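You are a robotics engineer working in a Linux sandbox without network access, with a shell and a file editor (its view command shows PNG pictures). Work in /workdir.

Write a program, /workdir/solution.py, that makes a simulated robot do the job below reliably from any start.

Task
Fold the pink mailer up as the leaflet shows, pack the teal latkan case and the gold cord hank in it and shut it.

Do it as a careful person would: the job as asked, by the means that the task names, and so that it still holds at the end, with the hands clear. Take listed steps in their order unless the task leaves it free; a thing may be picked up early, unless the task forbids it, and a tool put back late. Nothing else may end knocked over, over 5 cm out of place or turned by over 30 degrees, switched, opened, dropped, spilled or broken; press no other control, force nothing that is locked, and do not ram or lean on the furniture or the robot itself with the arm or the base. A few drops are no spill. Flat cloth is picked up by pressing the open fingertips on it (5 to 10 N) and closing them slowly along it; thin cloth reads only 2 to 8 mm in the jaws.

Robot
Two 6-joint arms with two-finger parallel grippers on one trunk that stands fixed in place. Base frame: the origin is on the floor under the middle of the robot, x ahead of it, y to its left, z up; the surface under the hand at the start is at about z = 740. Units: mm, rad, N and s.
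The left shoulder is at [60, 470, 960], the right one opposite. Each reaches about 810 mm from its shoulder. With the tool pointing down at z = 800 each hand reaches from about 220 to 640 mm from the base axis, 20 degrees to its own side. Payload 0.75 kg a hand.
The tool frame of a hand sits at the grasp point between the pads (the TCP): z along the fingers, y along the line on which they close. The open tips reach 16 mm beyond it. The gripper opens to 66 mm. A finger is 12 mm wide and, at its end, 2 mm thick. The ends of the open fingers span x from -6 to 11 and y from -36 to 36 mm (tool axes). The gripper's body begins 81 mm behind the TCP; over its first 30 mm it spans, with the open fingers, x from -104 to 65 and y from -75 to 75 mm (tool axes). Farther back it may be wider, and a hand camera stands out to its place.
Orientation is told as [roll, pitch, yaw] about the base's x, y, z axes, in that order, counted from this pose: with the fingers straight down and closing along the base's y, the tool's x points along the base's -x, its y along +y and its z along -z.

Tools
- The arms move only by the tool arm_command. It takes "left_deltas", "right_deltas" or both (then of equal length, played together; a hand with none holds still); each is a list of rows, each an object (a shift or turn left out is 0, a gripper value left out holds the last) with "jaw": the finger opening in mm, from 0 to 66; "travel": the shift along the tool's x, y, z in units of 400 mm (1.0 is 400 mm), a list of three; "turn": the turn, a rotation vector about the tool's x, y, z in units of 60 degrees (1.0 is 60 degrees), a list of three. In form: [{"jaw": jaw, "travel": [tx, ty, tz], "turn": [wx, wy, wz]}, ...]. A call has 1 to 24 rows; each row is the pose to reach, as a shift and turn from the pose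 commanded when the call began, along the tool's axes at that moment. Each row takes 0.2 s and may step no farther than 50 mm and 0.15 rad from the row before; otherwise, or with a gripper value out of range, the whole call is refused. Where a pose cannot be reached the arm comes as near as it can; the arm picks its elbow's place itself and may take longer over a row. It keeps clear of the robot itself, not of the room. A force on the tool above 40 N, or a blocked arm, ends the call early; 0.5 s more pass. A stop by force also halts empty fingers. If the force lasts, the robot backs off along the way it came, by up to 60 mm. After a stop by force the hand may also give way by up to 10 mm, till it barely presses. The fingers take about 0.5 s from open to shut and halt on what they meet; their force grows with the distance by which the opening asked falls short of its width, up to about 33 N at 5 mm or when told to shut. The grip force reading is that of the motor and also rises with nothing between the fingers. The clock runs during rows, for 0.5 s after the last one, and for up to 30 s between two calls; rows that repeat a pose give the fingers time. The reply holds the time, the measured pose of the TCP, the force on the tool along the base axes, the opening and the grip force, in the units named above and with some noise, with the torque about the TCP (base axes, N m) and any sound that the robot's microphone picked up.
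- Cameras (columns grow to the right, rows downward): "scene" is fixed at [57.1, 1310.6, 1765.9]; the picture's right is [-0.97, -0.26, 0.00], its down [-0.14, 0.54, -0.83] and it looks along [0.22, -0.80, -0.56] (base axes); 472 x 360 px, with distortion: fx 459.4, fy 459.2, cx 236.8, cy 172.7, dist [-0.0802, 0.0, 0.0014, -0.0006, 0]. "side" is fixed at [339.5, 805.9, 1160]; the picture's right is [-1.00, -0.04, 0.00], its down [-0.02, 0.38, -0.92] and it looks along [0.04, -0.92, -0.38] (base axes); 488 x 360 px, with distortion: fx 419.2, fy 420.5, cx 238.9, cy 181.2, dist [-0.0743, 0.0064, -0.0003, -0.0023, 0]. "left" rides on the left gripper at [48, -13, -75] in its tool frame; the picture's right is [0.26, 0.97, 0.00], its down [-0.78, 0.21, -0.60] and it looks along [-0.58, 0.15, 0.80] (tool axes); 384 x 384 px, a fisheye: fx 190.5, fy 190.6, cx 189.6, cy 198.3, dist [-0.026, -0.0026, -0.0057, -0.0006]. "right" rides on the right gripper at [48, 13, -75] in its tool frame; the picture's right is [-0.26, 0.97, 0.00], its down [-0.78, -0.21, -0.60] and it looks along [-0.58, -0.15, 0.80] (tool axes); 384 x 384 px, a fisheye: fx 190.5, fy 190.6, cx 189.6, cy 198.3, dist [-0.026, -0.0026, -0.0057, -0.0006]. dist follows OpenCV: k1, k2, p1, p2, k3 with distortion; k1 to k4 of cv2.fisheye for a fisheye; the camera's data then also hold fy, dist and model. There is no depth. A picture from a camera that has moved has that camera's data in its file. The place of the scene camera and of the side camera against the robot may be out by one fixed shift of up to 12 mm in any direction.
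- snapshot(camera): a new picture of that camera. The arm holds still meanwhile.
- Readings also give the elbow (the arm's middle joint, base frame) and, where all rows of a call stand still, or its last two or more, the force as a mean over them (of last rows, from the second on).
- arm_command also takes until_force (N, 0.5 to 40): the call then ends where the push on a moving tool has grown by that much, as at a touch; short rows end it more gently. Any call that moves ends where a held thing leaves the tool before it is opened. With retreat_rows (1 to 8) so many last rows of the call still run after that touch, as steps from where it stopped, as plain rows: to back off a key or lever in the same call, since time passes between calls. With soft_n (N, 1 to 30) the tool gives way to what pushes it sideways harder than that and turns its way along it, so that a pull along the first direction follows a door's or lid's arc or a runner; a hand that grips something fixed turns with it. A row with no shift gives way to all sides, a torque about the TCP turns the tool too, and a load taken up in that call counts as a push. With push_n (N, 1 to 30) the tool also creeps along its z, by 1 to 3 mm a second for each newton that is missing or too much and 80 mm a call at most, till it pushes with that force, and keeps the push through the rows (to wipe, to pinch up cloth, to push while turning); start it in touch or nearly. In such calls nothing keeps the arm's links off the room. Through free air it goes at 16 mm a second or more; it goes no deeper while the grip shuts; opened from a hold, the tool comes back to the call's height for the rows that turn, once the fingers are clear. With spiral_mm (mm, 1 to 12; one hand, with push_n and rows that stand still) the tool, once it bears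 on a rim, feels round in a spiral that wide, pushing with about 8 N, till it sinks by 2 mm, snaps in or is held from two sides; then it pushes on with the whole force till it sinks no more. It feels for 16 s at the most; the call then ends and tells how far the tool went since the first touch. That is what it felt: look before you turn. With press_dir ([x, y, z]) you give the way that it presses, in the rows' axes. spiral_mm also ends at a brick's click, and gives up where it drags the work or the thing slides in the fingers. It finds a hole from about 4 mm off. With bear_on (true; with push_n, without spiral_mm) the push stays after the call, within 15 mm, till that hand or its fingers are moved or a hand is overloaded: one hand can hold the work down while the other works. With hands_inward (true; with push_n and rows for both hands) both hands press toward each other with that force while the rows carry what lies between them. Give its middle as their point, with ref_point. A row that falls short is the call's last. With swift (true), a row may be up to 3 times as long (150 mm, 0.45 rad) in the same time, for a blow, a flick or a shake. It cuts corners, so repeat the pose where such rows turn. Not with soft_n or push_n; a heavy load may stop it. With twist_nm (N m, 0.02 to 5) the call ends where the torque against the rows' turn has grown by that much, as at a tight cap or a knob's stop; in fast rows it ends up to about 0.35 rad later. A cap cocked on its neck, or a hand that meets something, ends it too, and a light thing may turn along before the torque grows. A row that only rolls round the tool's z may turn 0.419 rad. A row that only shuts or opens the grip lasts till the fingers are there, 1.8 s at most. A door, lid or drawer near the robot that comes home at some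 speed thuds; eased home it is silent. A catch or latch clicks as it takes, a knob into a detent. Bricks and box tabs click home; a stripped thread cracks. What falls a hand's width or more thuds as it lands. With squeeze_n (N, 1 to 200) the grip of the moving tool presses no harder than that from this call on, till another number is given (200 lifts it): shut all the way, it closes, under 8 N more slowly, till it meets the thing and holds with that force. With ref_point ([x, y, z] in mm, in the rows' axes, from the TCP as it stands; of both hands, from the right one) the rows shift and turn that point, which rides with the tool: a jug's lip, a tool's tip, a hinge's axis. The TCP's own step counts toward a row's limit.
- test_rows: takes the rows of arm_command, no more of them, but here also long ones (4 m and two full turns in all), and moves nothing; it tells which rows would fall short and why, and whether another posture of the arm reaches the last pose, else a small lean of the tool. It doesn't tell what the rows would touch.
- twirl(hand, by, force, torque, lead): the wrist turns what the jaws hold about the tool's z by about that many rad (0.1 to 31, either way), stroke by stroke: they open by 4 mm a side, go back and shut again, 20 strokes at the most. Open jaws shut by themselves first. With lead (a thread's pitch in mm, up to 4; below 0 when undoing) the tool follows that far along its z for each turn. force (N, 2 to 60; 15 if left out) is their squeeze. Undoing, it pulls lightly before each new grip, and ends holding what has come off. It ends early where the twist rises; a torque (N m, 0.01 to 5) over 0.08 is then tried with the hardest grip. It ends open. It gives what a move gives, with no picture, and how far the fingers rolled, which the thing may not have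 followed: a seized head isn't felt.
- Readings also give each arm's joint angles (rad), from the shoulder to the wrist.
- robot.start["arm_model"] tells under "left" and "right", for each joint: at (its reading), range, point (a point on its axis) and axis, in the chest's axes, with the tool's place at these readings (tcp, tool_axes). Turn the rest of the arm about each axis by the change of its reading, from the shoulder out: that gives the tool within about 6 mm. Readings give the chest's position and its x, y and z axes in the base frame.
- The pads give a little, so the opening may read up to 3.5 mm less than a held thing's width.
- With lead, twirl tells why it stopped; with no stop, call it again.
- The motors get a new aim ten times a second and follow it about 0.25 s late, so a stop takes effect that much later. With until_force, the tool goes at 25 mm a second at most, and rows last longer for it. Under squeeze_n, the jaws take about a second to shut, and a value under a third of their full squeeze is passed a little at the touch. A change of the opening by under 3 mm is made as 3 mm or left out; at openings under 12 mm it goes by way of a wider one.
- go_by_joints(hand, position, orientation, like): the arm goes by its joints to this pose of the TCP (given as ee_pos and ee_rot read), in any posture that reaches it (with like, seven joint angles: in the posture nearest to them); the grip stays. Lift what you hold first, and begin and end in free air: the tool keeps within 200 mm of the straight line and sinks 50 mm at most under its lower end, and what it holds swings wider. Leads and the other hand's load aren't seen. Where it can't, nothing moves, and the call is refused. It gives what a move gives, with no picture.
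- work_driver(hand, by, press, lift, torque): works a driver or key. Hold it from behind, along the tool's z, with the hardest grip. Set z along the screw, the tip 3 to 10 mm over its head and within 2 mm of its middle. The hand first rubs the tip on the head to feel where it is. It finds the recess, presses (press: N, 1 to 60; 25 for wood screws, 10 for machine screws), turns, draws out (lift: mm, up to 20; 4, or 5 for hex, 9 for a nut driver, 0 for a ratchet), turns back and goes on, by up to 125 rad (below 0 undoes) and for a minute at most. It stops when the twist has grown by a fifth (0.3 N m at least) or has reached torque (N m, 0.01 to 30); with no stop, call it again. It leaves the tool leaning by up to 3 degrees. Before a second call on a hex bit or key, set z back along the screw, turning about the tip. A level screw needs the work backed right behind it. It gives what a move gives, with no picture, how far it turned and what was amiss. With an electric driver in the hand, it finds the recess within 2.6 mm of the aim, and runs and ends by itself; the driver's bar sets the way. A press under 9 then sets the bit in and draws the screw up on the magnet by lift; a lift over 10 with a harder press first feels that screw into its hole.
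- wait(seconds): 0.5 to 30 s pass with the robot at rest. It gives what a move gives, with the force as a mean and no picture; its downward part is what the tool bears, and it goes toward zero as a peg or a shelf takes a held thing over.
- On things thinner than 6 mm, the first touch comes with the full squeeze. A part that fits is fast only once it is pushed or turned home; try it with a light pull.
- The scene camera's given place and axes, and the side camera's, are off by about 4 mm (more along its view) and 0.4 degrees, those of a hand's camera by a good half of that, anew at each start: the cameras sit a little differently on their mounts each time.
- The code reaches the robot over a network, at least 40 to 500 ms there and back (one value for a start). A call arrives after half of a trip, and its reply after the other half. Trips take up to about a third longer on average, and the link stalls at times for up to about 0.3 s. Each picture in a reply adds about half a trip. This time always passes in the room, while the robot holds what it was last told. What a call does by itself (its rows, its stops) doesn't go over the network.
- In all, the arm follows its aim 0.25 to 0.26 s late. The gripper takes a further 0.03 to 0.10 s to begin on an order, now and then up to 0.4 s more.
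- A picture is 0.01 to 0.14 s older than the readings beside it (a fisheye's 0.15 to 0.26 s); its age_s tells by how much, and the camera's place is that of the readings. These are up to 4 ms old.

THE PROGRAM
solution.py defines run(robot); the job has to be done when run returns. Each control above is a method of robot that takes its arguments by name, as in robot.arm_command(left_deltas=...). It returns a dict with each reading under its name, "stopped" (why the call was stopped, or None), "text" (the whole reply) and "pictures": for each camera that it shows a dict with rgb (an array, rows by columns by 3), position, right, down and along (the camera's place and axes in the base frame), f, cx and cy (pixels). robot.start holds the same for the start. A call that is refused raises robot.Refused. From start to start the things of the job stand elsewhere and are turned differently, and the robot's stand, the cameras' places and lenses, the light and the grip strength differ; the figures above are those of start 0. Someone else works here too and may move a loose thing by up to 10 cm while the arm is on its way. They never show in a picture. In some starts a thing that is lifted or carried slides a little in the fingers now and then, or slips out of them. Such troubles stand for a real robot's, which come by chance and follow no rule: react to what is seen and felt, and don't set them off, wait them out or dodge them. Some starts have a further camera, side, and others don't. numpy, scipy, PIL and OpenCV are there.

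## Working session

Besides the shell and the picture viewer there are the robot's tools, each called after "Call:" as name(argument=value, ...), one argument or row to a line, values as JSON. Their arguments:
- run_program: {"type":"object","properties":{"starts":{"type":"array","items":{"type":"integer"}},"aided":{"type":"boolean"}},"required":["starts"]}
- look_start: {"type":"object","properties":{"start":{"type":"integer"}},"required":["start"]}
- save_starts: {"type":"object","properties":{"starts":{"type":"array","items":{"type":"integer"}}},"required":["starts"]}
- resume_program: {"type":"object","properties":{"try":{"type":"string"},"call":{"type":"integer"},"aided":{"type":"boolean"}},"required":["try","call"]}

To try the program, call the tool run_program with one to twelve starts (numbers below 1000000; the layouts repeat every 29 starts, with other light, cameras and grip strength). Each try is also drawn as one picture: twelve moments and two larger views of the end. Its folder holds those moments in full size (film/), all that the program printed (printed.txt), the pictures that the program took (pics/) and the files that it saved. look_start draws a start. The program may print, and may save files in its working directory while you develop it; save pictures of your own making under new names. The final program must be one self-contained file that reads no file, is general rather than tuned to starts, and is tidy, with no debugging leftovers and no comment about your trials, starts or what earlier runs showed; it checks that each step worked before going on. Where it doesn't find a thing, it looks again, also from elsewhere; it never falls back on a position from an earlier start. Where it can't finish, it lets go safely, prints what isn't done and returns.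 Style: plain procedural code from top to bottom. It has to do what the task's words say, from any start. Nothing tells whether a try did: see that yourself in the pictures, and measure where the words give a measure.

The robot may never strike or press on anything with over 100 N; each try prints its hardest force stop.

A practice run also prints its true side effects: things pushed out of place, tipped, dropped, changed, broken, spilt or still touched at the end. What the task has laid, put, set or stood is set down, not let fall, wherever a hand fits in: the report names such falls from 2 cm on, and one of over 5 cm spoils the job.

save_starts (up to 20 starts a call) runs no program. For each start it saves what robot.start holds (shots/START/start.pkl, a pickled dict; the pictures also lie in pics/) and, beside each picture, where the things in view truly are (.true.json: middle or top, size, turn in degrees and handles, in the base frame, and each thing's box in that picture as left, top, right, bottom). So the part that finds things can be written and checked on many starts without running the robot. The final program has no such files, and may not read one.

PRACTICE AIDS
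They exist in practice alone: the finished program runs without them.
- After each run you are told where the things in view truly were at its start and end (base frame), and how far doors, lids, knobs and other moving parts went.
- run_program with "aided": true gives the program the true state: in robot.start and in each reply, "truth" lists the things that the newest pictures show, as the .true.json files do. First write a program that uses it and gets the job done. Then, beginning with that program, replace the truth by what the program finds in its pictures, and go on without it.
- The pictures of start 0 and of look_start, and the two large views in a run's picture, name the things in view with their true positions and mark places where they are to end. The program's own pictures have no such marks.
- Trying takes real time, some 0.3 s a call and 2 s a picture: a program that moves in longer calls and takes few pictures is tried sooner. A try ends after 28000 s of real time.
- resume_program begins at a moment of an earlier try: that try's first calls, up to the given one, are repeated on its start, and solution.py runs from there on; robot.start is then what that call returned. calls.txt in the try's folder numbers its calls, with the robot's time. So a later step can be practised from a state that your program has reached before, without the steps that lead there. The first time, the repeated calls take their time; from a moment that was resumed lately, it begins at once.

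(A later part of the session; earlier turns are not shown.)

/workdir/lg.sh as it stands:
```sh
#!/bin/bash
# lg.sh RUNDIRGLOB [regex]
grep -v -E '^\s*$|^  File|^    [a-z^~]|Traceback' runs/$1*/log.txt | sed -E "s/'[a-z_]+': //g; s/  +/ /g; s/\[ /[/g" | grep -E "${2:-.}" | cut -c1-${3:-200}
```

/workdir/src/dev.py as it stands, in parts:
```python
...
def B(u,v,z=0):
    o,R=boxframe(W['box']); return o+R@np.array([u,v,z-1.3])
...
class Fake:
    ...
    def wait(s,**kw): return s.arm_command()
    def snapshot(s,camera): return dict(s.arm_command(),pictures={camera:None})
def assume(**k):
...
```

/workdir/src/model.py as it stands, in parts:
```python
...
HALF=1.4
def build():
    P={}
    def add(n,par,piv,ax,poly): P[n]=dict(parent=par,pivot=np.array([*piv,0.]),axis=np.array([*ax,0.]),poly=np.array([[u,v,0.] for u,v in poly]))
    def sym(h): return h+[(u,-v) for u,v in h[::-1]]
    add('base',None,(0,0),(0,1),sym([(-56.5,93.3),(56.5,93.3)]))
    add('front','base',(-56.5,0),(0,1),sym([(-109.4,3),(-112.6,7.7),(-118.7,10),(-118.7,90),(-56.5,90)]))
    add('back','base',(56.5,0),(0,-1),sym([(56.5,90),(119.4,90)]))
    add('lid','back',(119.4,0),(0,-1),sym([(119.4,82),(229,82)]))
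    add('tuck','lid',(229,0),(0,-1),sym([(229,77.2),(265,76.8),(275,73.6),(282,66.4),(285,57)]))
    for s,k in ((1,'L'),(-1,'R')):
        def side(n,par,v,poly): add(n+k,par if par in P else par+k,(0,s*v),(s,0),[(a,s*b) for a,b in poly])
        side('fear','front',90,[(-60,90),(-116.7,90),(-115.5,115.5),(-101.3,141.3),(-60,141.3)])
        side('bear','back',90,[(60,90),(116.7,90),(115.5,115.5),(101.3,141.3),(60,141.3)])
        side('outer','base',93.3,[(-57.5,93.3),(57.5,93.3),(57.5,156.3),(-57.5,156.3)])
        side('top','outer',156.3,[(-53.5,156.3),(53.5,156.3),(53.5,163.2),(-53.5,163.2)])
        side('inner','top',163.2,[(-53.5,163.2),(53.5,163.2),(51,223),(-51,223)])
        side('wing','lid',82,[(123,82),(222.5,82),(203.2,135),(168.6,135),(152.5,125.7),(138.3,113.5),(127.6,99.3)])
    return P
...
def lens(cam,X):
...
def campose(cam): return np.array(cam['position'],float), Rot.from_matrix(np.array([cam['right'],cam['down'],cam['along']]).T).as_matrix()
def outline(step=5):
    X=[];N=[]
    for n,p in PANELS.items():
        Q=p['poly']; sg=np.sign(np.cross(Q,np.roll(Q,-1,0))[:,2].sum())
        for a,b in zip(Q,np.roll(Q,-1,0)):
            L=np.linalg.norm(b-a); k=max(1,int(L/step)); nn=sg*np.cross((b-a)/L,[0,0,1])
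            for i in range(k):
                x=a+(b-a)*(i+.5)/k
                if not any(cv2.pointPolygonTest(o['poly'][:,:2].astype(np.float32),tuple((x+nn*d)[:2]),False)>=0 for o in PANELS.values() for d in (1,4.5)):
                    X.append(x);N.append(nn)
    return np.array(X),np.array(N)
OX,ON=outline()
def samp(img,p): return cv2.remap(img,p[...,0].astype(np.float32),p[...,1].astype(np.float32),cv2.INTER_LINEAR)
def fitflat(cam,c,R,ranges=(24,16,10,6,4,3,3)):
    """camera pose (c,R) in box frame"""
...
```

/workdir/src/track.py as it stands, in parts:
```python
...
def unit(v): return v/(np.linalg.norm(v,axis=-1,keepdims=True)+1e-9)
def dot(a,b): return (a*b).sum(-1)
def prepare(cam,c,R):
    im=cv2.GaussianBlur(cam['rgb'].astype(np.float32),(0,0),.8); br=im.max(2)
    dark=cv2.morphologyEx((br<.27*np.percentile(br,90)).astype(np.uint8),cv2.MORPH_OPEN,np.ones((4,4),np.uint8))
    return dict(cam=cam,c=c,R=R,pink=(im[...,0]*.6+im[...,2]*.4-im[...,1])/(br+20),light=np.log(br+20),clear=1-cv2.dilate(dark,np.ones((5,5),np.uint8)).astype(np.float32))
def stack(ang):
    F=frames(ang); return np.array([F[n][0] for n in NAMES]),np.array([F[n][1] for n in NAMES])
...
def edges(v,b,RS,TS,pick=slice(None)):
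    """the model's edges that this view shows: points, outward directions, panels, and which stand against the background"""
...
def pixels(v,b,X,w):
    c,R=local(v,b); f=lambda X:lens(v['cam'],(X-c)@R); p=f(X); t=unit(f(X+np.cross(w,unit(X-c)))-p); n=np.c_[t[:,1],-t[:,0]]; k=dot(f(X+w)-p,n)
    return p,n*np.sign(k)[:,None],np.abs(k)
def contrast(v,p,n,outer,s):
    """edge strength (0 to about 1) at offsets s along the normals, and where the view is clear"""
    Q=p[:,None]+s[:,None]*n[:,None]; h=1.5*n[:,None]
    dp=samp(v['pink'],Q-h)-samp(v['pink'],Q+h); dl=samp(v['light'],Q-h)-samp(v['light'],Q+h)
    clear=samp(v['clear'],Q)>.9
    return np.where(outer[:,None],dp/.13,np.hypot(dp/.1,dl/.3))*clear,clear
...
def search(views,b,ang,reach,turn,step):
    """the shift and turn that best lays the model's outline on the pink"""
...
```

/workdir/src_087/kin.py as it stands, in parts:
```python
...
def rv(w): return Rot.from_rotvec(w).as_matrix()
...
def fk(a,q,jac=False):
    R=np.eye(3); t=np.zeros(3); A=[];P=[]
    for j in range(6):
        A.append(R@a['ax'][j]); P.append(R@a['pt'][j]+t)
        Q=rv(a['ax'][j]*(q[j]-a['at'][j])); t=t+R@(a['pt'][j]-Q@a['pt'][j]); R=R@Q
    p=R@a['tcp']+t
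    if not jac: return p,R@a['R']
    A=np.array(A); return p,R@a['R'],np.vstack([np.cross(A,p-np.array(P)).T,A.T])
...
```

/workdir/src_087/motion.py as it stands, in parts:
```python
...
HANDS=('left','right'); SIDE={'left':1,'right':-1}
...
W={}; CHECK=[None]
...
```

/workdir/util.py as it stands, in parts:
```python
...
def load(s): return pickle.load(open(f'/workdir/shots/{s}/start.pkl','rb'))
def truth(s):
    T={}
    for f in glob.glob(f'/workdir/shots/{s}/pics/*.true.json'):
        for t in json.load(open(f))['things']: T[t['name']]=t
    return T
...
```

```bash
cd /workdir && python3 - <<'E'
s=open('src/model.py').read()
s=s.replace("(51,223),(-51,223)]","(50.8,222.8),(40,222.8),(39,225.5),(20,225.5),(19,222.8),(-19,222.8),(-20,225.5),(-39,225.5),(-40,222.8),(-50.8,222.8)]")
s=s[:s.index('def outline')]+'def samp(img,p): return cv2.remap(img,p[...,0].astype(np.float32),p[...,1].astype(np.float32),cv2.INTER_LINEAR)\n'
open('src/model.py','w').write(s)
E
cat > src/calib.py <<'E'
from motion import *
from track import *
def finger_edges(jaw):
    X=[];T=[]
    for sg in (1,-1):
        for a,b,t0,t1,n,o in (((-1.5,0,17),(-25.7,6.8,-49),.06,.9,14,1),((8,0,17),(-1.5,0,17),.3,.7,4,1),((8,2.4,17),(17.45,21.7,-29),.1,.6,10,-1)):
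            a,b=[(np.array(p)+[0,jaw/2,0])*[1,sg,1] for p in (a,b)]
            for t in np.linspace(t0,t1,n): X.append(a+(b-a)*t);T.append((b-a)/np.linalg.norm(b-a)*sg*o)
    return np.array(X),np.array(T)
def see_fingers(cam,jaw,c,R,Wd):
    X,T=finger_edges(jaw); p=lens(cam,(X-c)@R); t=unit(lens(cam,(X+T-c)@R)-p); n=np.c_[t[:,1],-t[:,0]]
    im=cv2.GaussianBlur(cam['rgb'].max(2).astype(np.float32),(0,0),.6); b=samp(im,p[:,None]+np.arange(-Wd-1,Wd+1.01,.125)[:,None]*n[:,None])
    g=(b[:,:-16]-b[:,16:])*(b[:,16:]<80); u=g.max(1)>35
    return X[u],n[u],(dot(p,n)-Wd+g.argmax(1)*.125)[u]
def see_blank(v,b,Wd):
    X,w,I,o=edges(v,b,*stack({})); X,w=X[o],w[o]
    if not len(X): return X,X[:,:2],X[:,0]
    p,n,k=pixels(v,b,X,w); s=np.arange(-Wd,Wd+.01,.25); g,clear=contrast(v,p,n,o[o],s); i=g.argmax(1); u=(g.max(1)>.5)&clear[:,len(s)//2]&(i>0)&(i<len(s)-1)
    return X[u],n[u],(dot(p,n)+s[i])[u]
def mount(h,y):
    c,R=W[h]['given']; return c+y[6:9],rv(y[9:12]/200)@R
def eye(h,q,y=None):
    p,R=fk(W[h],q+(W[h]['off'] if y is None else y[:6]/200)); c,Rc=W[h]['mount'] if y is None else mount(h,y); return p+R@c,R@Rc
def boxframe(b): return np.array([b[0],b[1],b[3]]),rv([0,0,b[2]])
TIPS=np.array([(a,b,17) for a in (-1.5,8) for b in (-2.4,2.4)])
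def bundle(views,b,touches=(),ranges=(24,16,10,6,4,3)):
    x=np.r_[b*[1,1,200,1],W['left']['fix'],W['right']['fix']]; x0=np.r_[x[:3],741.4,np.zeros(24)]; sig=np.r_[30,30,30,2,np.tile([6]*6+[2.5]*3+[1.5]*3,2)]
    own=lambda x,h:x[4:].reshape(2,12)[HANDS.index(h)]; V=[prepare(cam,None,None) for h,q,cam,j in views]
    for Wd in ranges:
        obs=[]
        for v,(h,q,cam,j) in zip(V,views):
            v['c'],v['R']=eye(h,q,own(x,h)); obs.append((see_blank(v,x[:4]/[1,1,200,1],Wd),see_fingers(cam,j,*mount(h,own(x,h)),min(Wd,14))))
        def res(x):
            o,RB=boxframe(x[:4]/[1,1,200,1]); out=[]
            for (h,q,cam,j),((X,n,tg),(Xf,nf,tf)) in zip(views,obs):
                c,R=eye(h,q,own(x,h)); out.append(dot(lens(cam,(X@RB.T+o-c)@R),n)-tg)
                c,R=mount(h,own(x,h)); out.append(dot(lens(cam,(Xf-c)@R),nf)-tf)
            for h,q in touches:
                p,R=fk(W[h],q+own(x,h)[:6]/200); out.append(np.full(150,(p+TIPS@R.T)[:,2].min()-x[3]-HALF))
            return np.concatenate(out)
        for it in range(3):
            e=res(x); J=np.array([res(x+v)-e for v in np.eye(len(x))*.05]).T/.05; w=1/(1+(e/(Wd/5))**2)/(Wd/2)**2
            x=x-np.linalg.solve(J.T@(J*w[:,None])+np.diag(sig**-2.),J.T@(w*e)+(x-x0)/sig**2)
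    for h in HANDS: W[h].update(fix=own(x,h),off=own(x,h)[:6]/200,mount=mount(h,own(x,h)))
    W['box']=x[:4]/[1,1,200,1]
    return np.median(np.abs(e)),(np.abs(e)<1).sum()/len(views)
def eyes_begin():
    for h in HANDS:
        a=W[h]; c,Rc=campose(W['robot'].start['pictures'][h]); p,R=fk(a,a['at']); a['given']=a['mount']=(R.T@(c-p),R.T@Rc); a['fix']=np.zeros(12)
def find_blank(views):
    b=search(views,np.array([330,0,0,741.4]),{},196,1.2,14); return search(views,b,{},28,.14,7)
E
cat > an11.py <<'E'
import sys,pickle,time; sys.path.insert(0,'src')
from dev import *
from util import load,truth
for st in (5,10,22,19):
    D,A,box=pickle.load(open(f'runs/092_start{st}/cal.pkl','rb')); W.update(A); V=[d for d in D if d['kind']=='view']; T=[d for d in D if d['kind']=='touch']
    for sel in (range(12),(0,1,2,5,7),(0,3,4,7)):
        for h in HANDS: W[h]['fix']=np.zeros(12)
        t=time.time(); r=bundle([(d['h'],d['q'],d['cam'],d['jaw']) for i,d in enumerate(V) if i//2 in sel],box+[8,-8,.03,0])
        Tz=[[(lambda p,R:(p+TIPS@R.T)[:,2].min()-W['box'][3]-1.4)(*fk(W[h],d['q']+W[h]['off'])) for d in T if d['h']==h] for h in HANDS]
        o,RB=boxframe(W['box']); P=np.array([RB.T@(fk(W[d['h']],d['q']+W[d['h']]['off'])[0]-o) for d in T[:2]])
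        print(st,len(sel),np.round(r,2).tolist(),(W['box'][:3]-V[0]['tbox'])*[1,1,57.3],W['box'][3].round(1),'touch',np.array([np.mean(t) for t in Tz]),np.array([np.std(t) for t in Tz]),P[:,:2].ravel(),f'{time.time()-t:.0f}s',*([W[h]['fix'][6:] for h in HANDS] if len(sel)==12 else []))
o=[]
for st in range(29):
    S=load(st); m=truth(st)['pink mailer']; b=find_blank([prepare(S['pictures'][h],*campose(S['pictures'][h])) for h in HANDS]); o.append([b[0]-m['centre'][0],b[1]-m['centre'][1],(np.degrees(b[2])-m['yaw']+90)%360-180])
print(np.round(o).astype(int).tolist())
E
python3 an11.py | sed 's/  */ /g'
```

```text
5 12 [0.25, 234.08] [0.8 2.9 0.8] 742.0 touch [-1.9 -0.2] [0.3 0.4] [ 0.9 110.2 1.9 -109.8] 3s [-2.8 1.2 5.3 -1.4 -1.5 -0.2] [-2.8 -0.2 2.4 0.7 -0.6 -0.4]
5 5 [0.24, 253.3] [1.3 2.8 0.8] 742.7 touch [-2.2 -0.3] [0.3 0.4] [ 0.9 110.3 1.7 -109.1] 1s
5 4 [0.24, 237.12] [-0.1 2.7 0.7] 741.9 touch [-1.8 -0. ] [0.3 0.4] [ 1. 110.2 1.9 -109.3] 1s
10 12 [0.25, 253.96] [-3.5 1.8 0.9] 740.8 touch [-1.5 -0.2] [0.4 0.4] [ 1.4 107.9 3.9 -113.5] 3s [ 3. -0.5 -1.2 -0.8 -0.1 -0.5] [ 0.6 -0.7 1.4 0.4 -1.4 -0.1]
10 5 [0.24, 276.6] [-3.8 3.1 1.3] 742.0 touch [-1.1 -0.8] [0.4 0.4] [ 1.4 107.2 3.7 -113.4] 1s
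10 4 [0.24, 251.25] [-3.1 2.2 1.2] 741.1 touch [-1.3 -0.4] [0.4 0.4] [ 1.1 107.5 4. -113.4] 1s
22 12 [0.25, 248.38] [-4.2 -1.5 -0.8] 740.5 touch [-0.4 -1. ] [0.6 0.4] [ 0.5 115.3 -1. -112.6] 3s [-0.5 4.1 2.9 -0.5 -0.4 -0. ] [-0.6 -0. -0.3 -1.3 -1. 0.3]
22 5 [0.25, 271.1] [-4.8 -1.8 -1. ] 740.2 touch [-0.1 -0.8] [0.6 0.4] [ 0.3 115.1 -1.1 -112.6] 1s
22 4 [0.24, 246.62] [-3.9 0.8 -0.9] 740.4 touch [ 0.1 -1.2] [0.6 0.4] [ 0.6 114.8 -1.4 -112.7] 1s
19 12 [0.25, 231.25] [-3.4 -1.5 -0.1] 741.4 touch [-1.1 -0.9] [0.3 0.5] [ 1.1 110. 0.1 -110.3] 3s [ 1.6 -0.8 -1.6 -1. -0.3 -0.3] [-0.5 -0.5 -0.8 0.8 -0.4 0.4]
19 5 [0.25, 251.2] [-3.3 0.2 0.2] 741.3 touch [-0.9 -1.8] [0.3 0.5] [ 1.3 110.2 -0.2 -110.3] 1s
19 4 [0.24, 235.62] [-3.7 -3. 0.1] 741.3 touch [-1.2 -1. ] [0.3 0.5] [ 0.8 110.1 0.3 -110.6] 1s
[[2, -4, 1], [19, 5, -2], [4, -3, -4], [-5, -6, -1], [-13, 9, -3], [-11, -15, 2], [-15, -16, -2], [-5, -11, -1], [6, 2, 0], [17, -19, 5], [-17, -5, 3], [-6, 8, 1], [-22, -6, -2], [6, 2, -1], [-1, 7, -1], [6, 2, 2], [15, -9, -1], [0, 5, -2], [-12, 0, -1], [7, 5, 0], [-4, -15, 3], [0, 7, -1], [6, 10, -1], [4, 3, -4], [-1, -1, 1], [1, 12, 0], [-12, 12, 5], [9, -9, -3], [4, 17, -1]]
```

```bash
cd /workdir
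for s in 5 10 22 19; do ./lg.sh 092_start$s 'pulled|^\[' 210; done
```

```text
#16 pulled: l tip[5.5 108.6 4.4] e[5.2 -1.2 3.3] F[6.2 -2.8 6.7] j0.0 r tip[3. -111.9 2.1] e[3. -2. 1.1] F[-2.2 -8.3 12.8] j0.0 box(338,-11,-5.0) 
#16 pulled: l tip[-3.4 105.1 2.6] e[-3.3 -4.8 1.6] F[-7.3 2.8 13.9] j0.0 r tip[-2.4 -109.4 4. ] e[-2.4 0.5 3. ] F[-8.2 -6.3 18. ] j0.0 box(326,1,-2.7) 
#16 pulled: l tip[2.4 111.2 2.6] e[2.4 1.2 1.6] F[-4.5 8.8 17. ] j0.0 r tip[-2.6 -111.6 3.1] e[-2.5 -1.6 2.1] F[-2.8 0.6 2.7] j0.0 box(322,-2,-1.3) 
#16 pulled: l tip[-2.1 107.5 1.7] e[-2. -2.4 0.7] F[-4.7 3. 11. ] j0.0 r tip[6.6 -111.8 2.9] e[6.4 -1.8 1.9] F[7.1 2.9 5.4] j0.0 box(349,0,11.8) 
```

```bash
cd /workdir && cat > src/items.py <<'E'
from calib import *
CASE=dict(name='teal latkan case',length=125,height=18,shown=125,hue=(75,100),side=1)
HANK=dict(name='gold cord hank',length=100,height=15,shown=72,hue=(14,32),side=-1)
def to_plane(v,px,z):
    cam=v['cam']; K=np.array([[cam['f'],0,cam['cx']],[0,cam['fy'],cam['cy']],[0,0,1]])
    n=cv2.fisheye.undistortPoints(px.reshape(-1,1,2).astype(float),K,np.array(cam['dist'],float)).reshape(-1,2)
    d=np.c_[n,np.ones(len(n))]@v['R'].T; return v['c'][:2]+d[:,:2]*(z-v['c'][2])/np.minimum(d[:,2:],-.05)
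def blobs(v,item,z):
    hsv=cv2.cvtColor(cv2.GaussianBlur(v['cam']['rgb'],(0,0),.8),cv2.COLOR_RGB2HSV)
    mask=cv2.morphologyEx(cv2.inRange(hsv,(item['hue'][0],105,40),(item['hue'][1],255,255)),cv2.MORPH_CLOSE,np.ones((5,5),np.uint8)); out=[]
    for c in cv2.findContours(mask,cv2.RETR_EXTERNAL,cv2.CHAIN_APPROX_NONE)[0]:
        if len(c)<25: continue
        (x,y),(a,b),t=cv2.minAreaRect(to_plane(v,c,z+.6*item['height']).astype(np.float32))
        if a>b: a,b,t=b,a,t+90
        out.append((abs(a-48)/12+abs(b-item['shown'])/20,x,y,t,a,b))
    return sorted(out)
E
cat > an12.py <<'E'
import sys,pickle,glob; sys.path.insert(0,'src')
from dev import *
from items import *
from util import load,truth
def show(B,t):
    if not B: return 'none'
    s,x,y,a,w,l=B[0]; return f"({x-t['centre'][0]:.0f},{y-t['centre'][1]:.0f},{(a-t['yaw']+90)%180-90:.0f}) {w:.0f}x{l:.0f}"+(f" [{B[1][0]:.1f}]" if len(B)>1 and B[1][0]<3 else '')
for f in sorted(glob.glob('runs/088*/shots/*.pkl')+glob.glob('runs/091*/shots/*.pkl')):
    d=pickle.load(open(f,'rb'))
    if d['tag'].startswith(('grab','opening','pack_both')):
        it=CASE if d['name']=='left' else HANK; W.update({h:d['W'][h] for h in HANDS})
        if it['name'] in d['truth']: print(f[5:8],f.split('/')[-1][:-4],d['name'][0],show(blobs(prepare(d['cam'],*eye(d['name'],d['q'])),it,740),d['truth'][it['name']]),end='; ')
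print()
for st in range(29):
    S=load(st); T=truth(st)
    print(st,*[show(blobs(prepare(S['pictures'][h],*campose(S['pictures'][h])),it,740),T[it['name']]) for h,it in (('left',CASE),('right',HANK))],end='; ')
E
python3 an12.py
```

```text
088 16 l (-13,-4,-1) 48x124; 088 18 r (-5,5,0) 46x75; 088 20 r (-2,6,1) 45x77; 088 27 l (-15,-2,1) 51x125; 088 28 r (-28,5,-84) 27x48; 088 16 l (3,3,3) 47x125; 088 18 l (-5,-20,3) 44x88; 088 25 r (3,19,89) 32x46; 088 27 l (-32,-13,4) 51x70; 088 28 r none; 088 16 l (-45,-2,1) 44x50; 088 18 r (6,6,2) 43x76; 088 20 l (28,-6,18) 25x61; 088 21 r (15,14,3) 22x75; 091 180 l (-13,-2,1) 47x125; 091 182 l (-12,0,1) 45x126; 091 191 l (-11,-2,1) 45x121; 091 192 r (-1,7,1) 47x78; 091 194 r (-2,8,1) 46x75; 091 196 r (-1,7,1) 45x76; 091 206 l (-8,-2,-0) 46x117; 091 207 r (2,23,2) 49x85; 
0 none (19,-49,-4) 41x81; 1 (-16,-9,-81) 42x49 (-36,23,-3) 42x72; 2 (13,-40,-11) 22x25 (5,-4,1) 45x76; 3 (-7,-20,-2) 23x114 (-27,15,-5) 45x74; 4 (-48,-51,-89) 26x43 (-21,15,-0) 45x74; 5 (-35,-25,-1) 38x83 (-13,-3,2) 42x74; 6 (-15,-30,-9) 45x104 (6,3,-0) 45x75; 7 (17,-81,75) 24x44 (-12,-4,-1) 45x74; 8 (42,7,-4) 45x60 (8,2,-1) 48x76; 9 (17,26,-87) 16x41 (1,5,-3) 44x75; 10 (-4,-74,-90) 25x41 (-5,-2,2) 42x74; 11 (23,-27,-0) 7x29 (-1,8,-2) 45x77; 12 (8,5,-1) 48x123 (-23,-13,-2) 45x80; 13 (14,18,87) 15x42 (2,-2,-1) 46x83; 14 (10,-31,-2) 39x41 (-17,-2,-4) 45x76; 15 (-33,-16,-88) 43x45 (-5,2,-0) 43x73; 16 (16,-42,-89) 22x23 (4,-16,3) 44x75; 17 (-28,-14,-1) 44x116 (-13,8,-2) 43x72; 18 (2,-17,2) 46x119 (-25,4,-14) 37x74; 19 (-50,-8,-86) 23x43 (-7,8,-3) 43x74; 20 (-54,-41,4) 38x38 (-1,16,-2) 40x72; 21 (-22,-42,4) 16x29 (-6,7,-1) 44x74; 22 (10,-54,87) 23x43 (-1,11,-4) 45x75; 23 (-13,2,3) 44x119 (-49,2,-81) 23x45; 24 (2,61,86) 27x47 (10,-1,2) 47x78; 25 (6,2,-7) 46x127 (4,17,1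) 46x73; 26 (4,-15,-85) 38x43 (0,13,3) 47x78; 27 none (11,-20,-34) 38x87; 28 (9,12,-5) 41x106 (-12,4,1) 45x77; 
```

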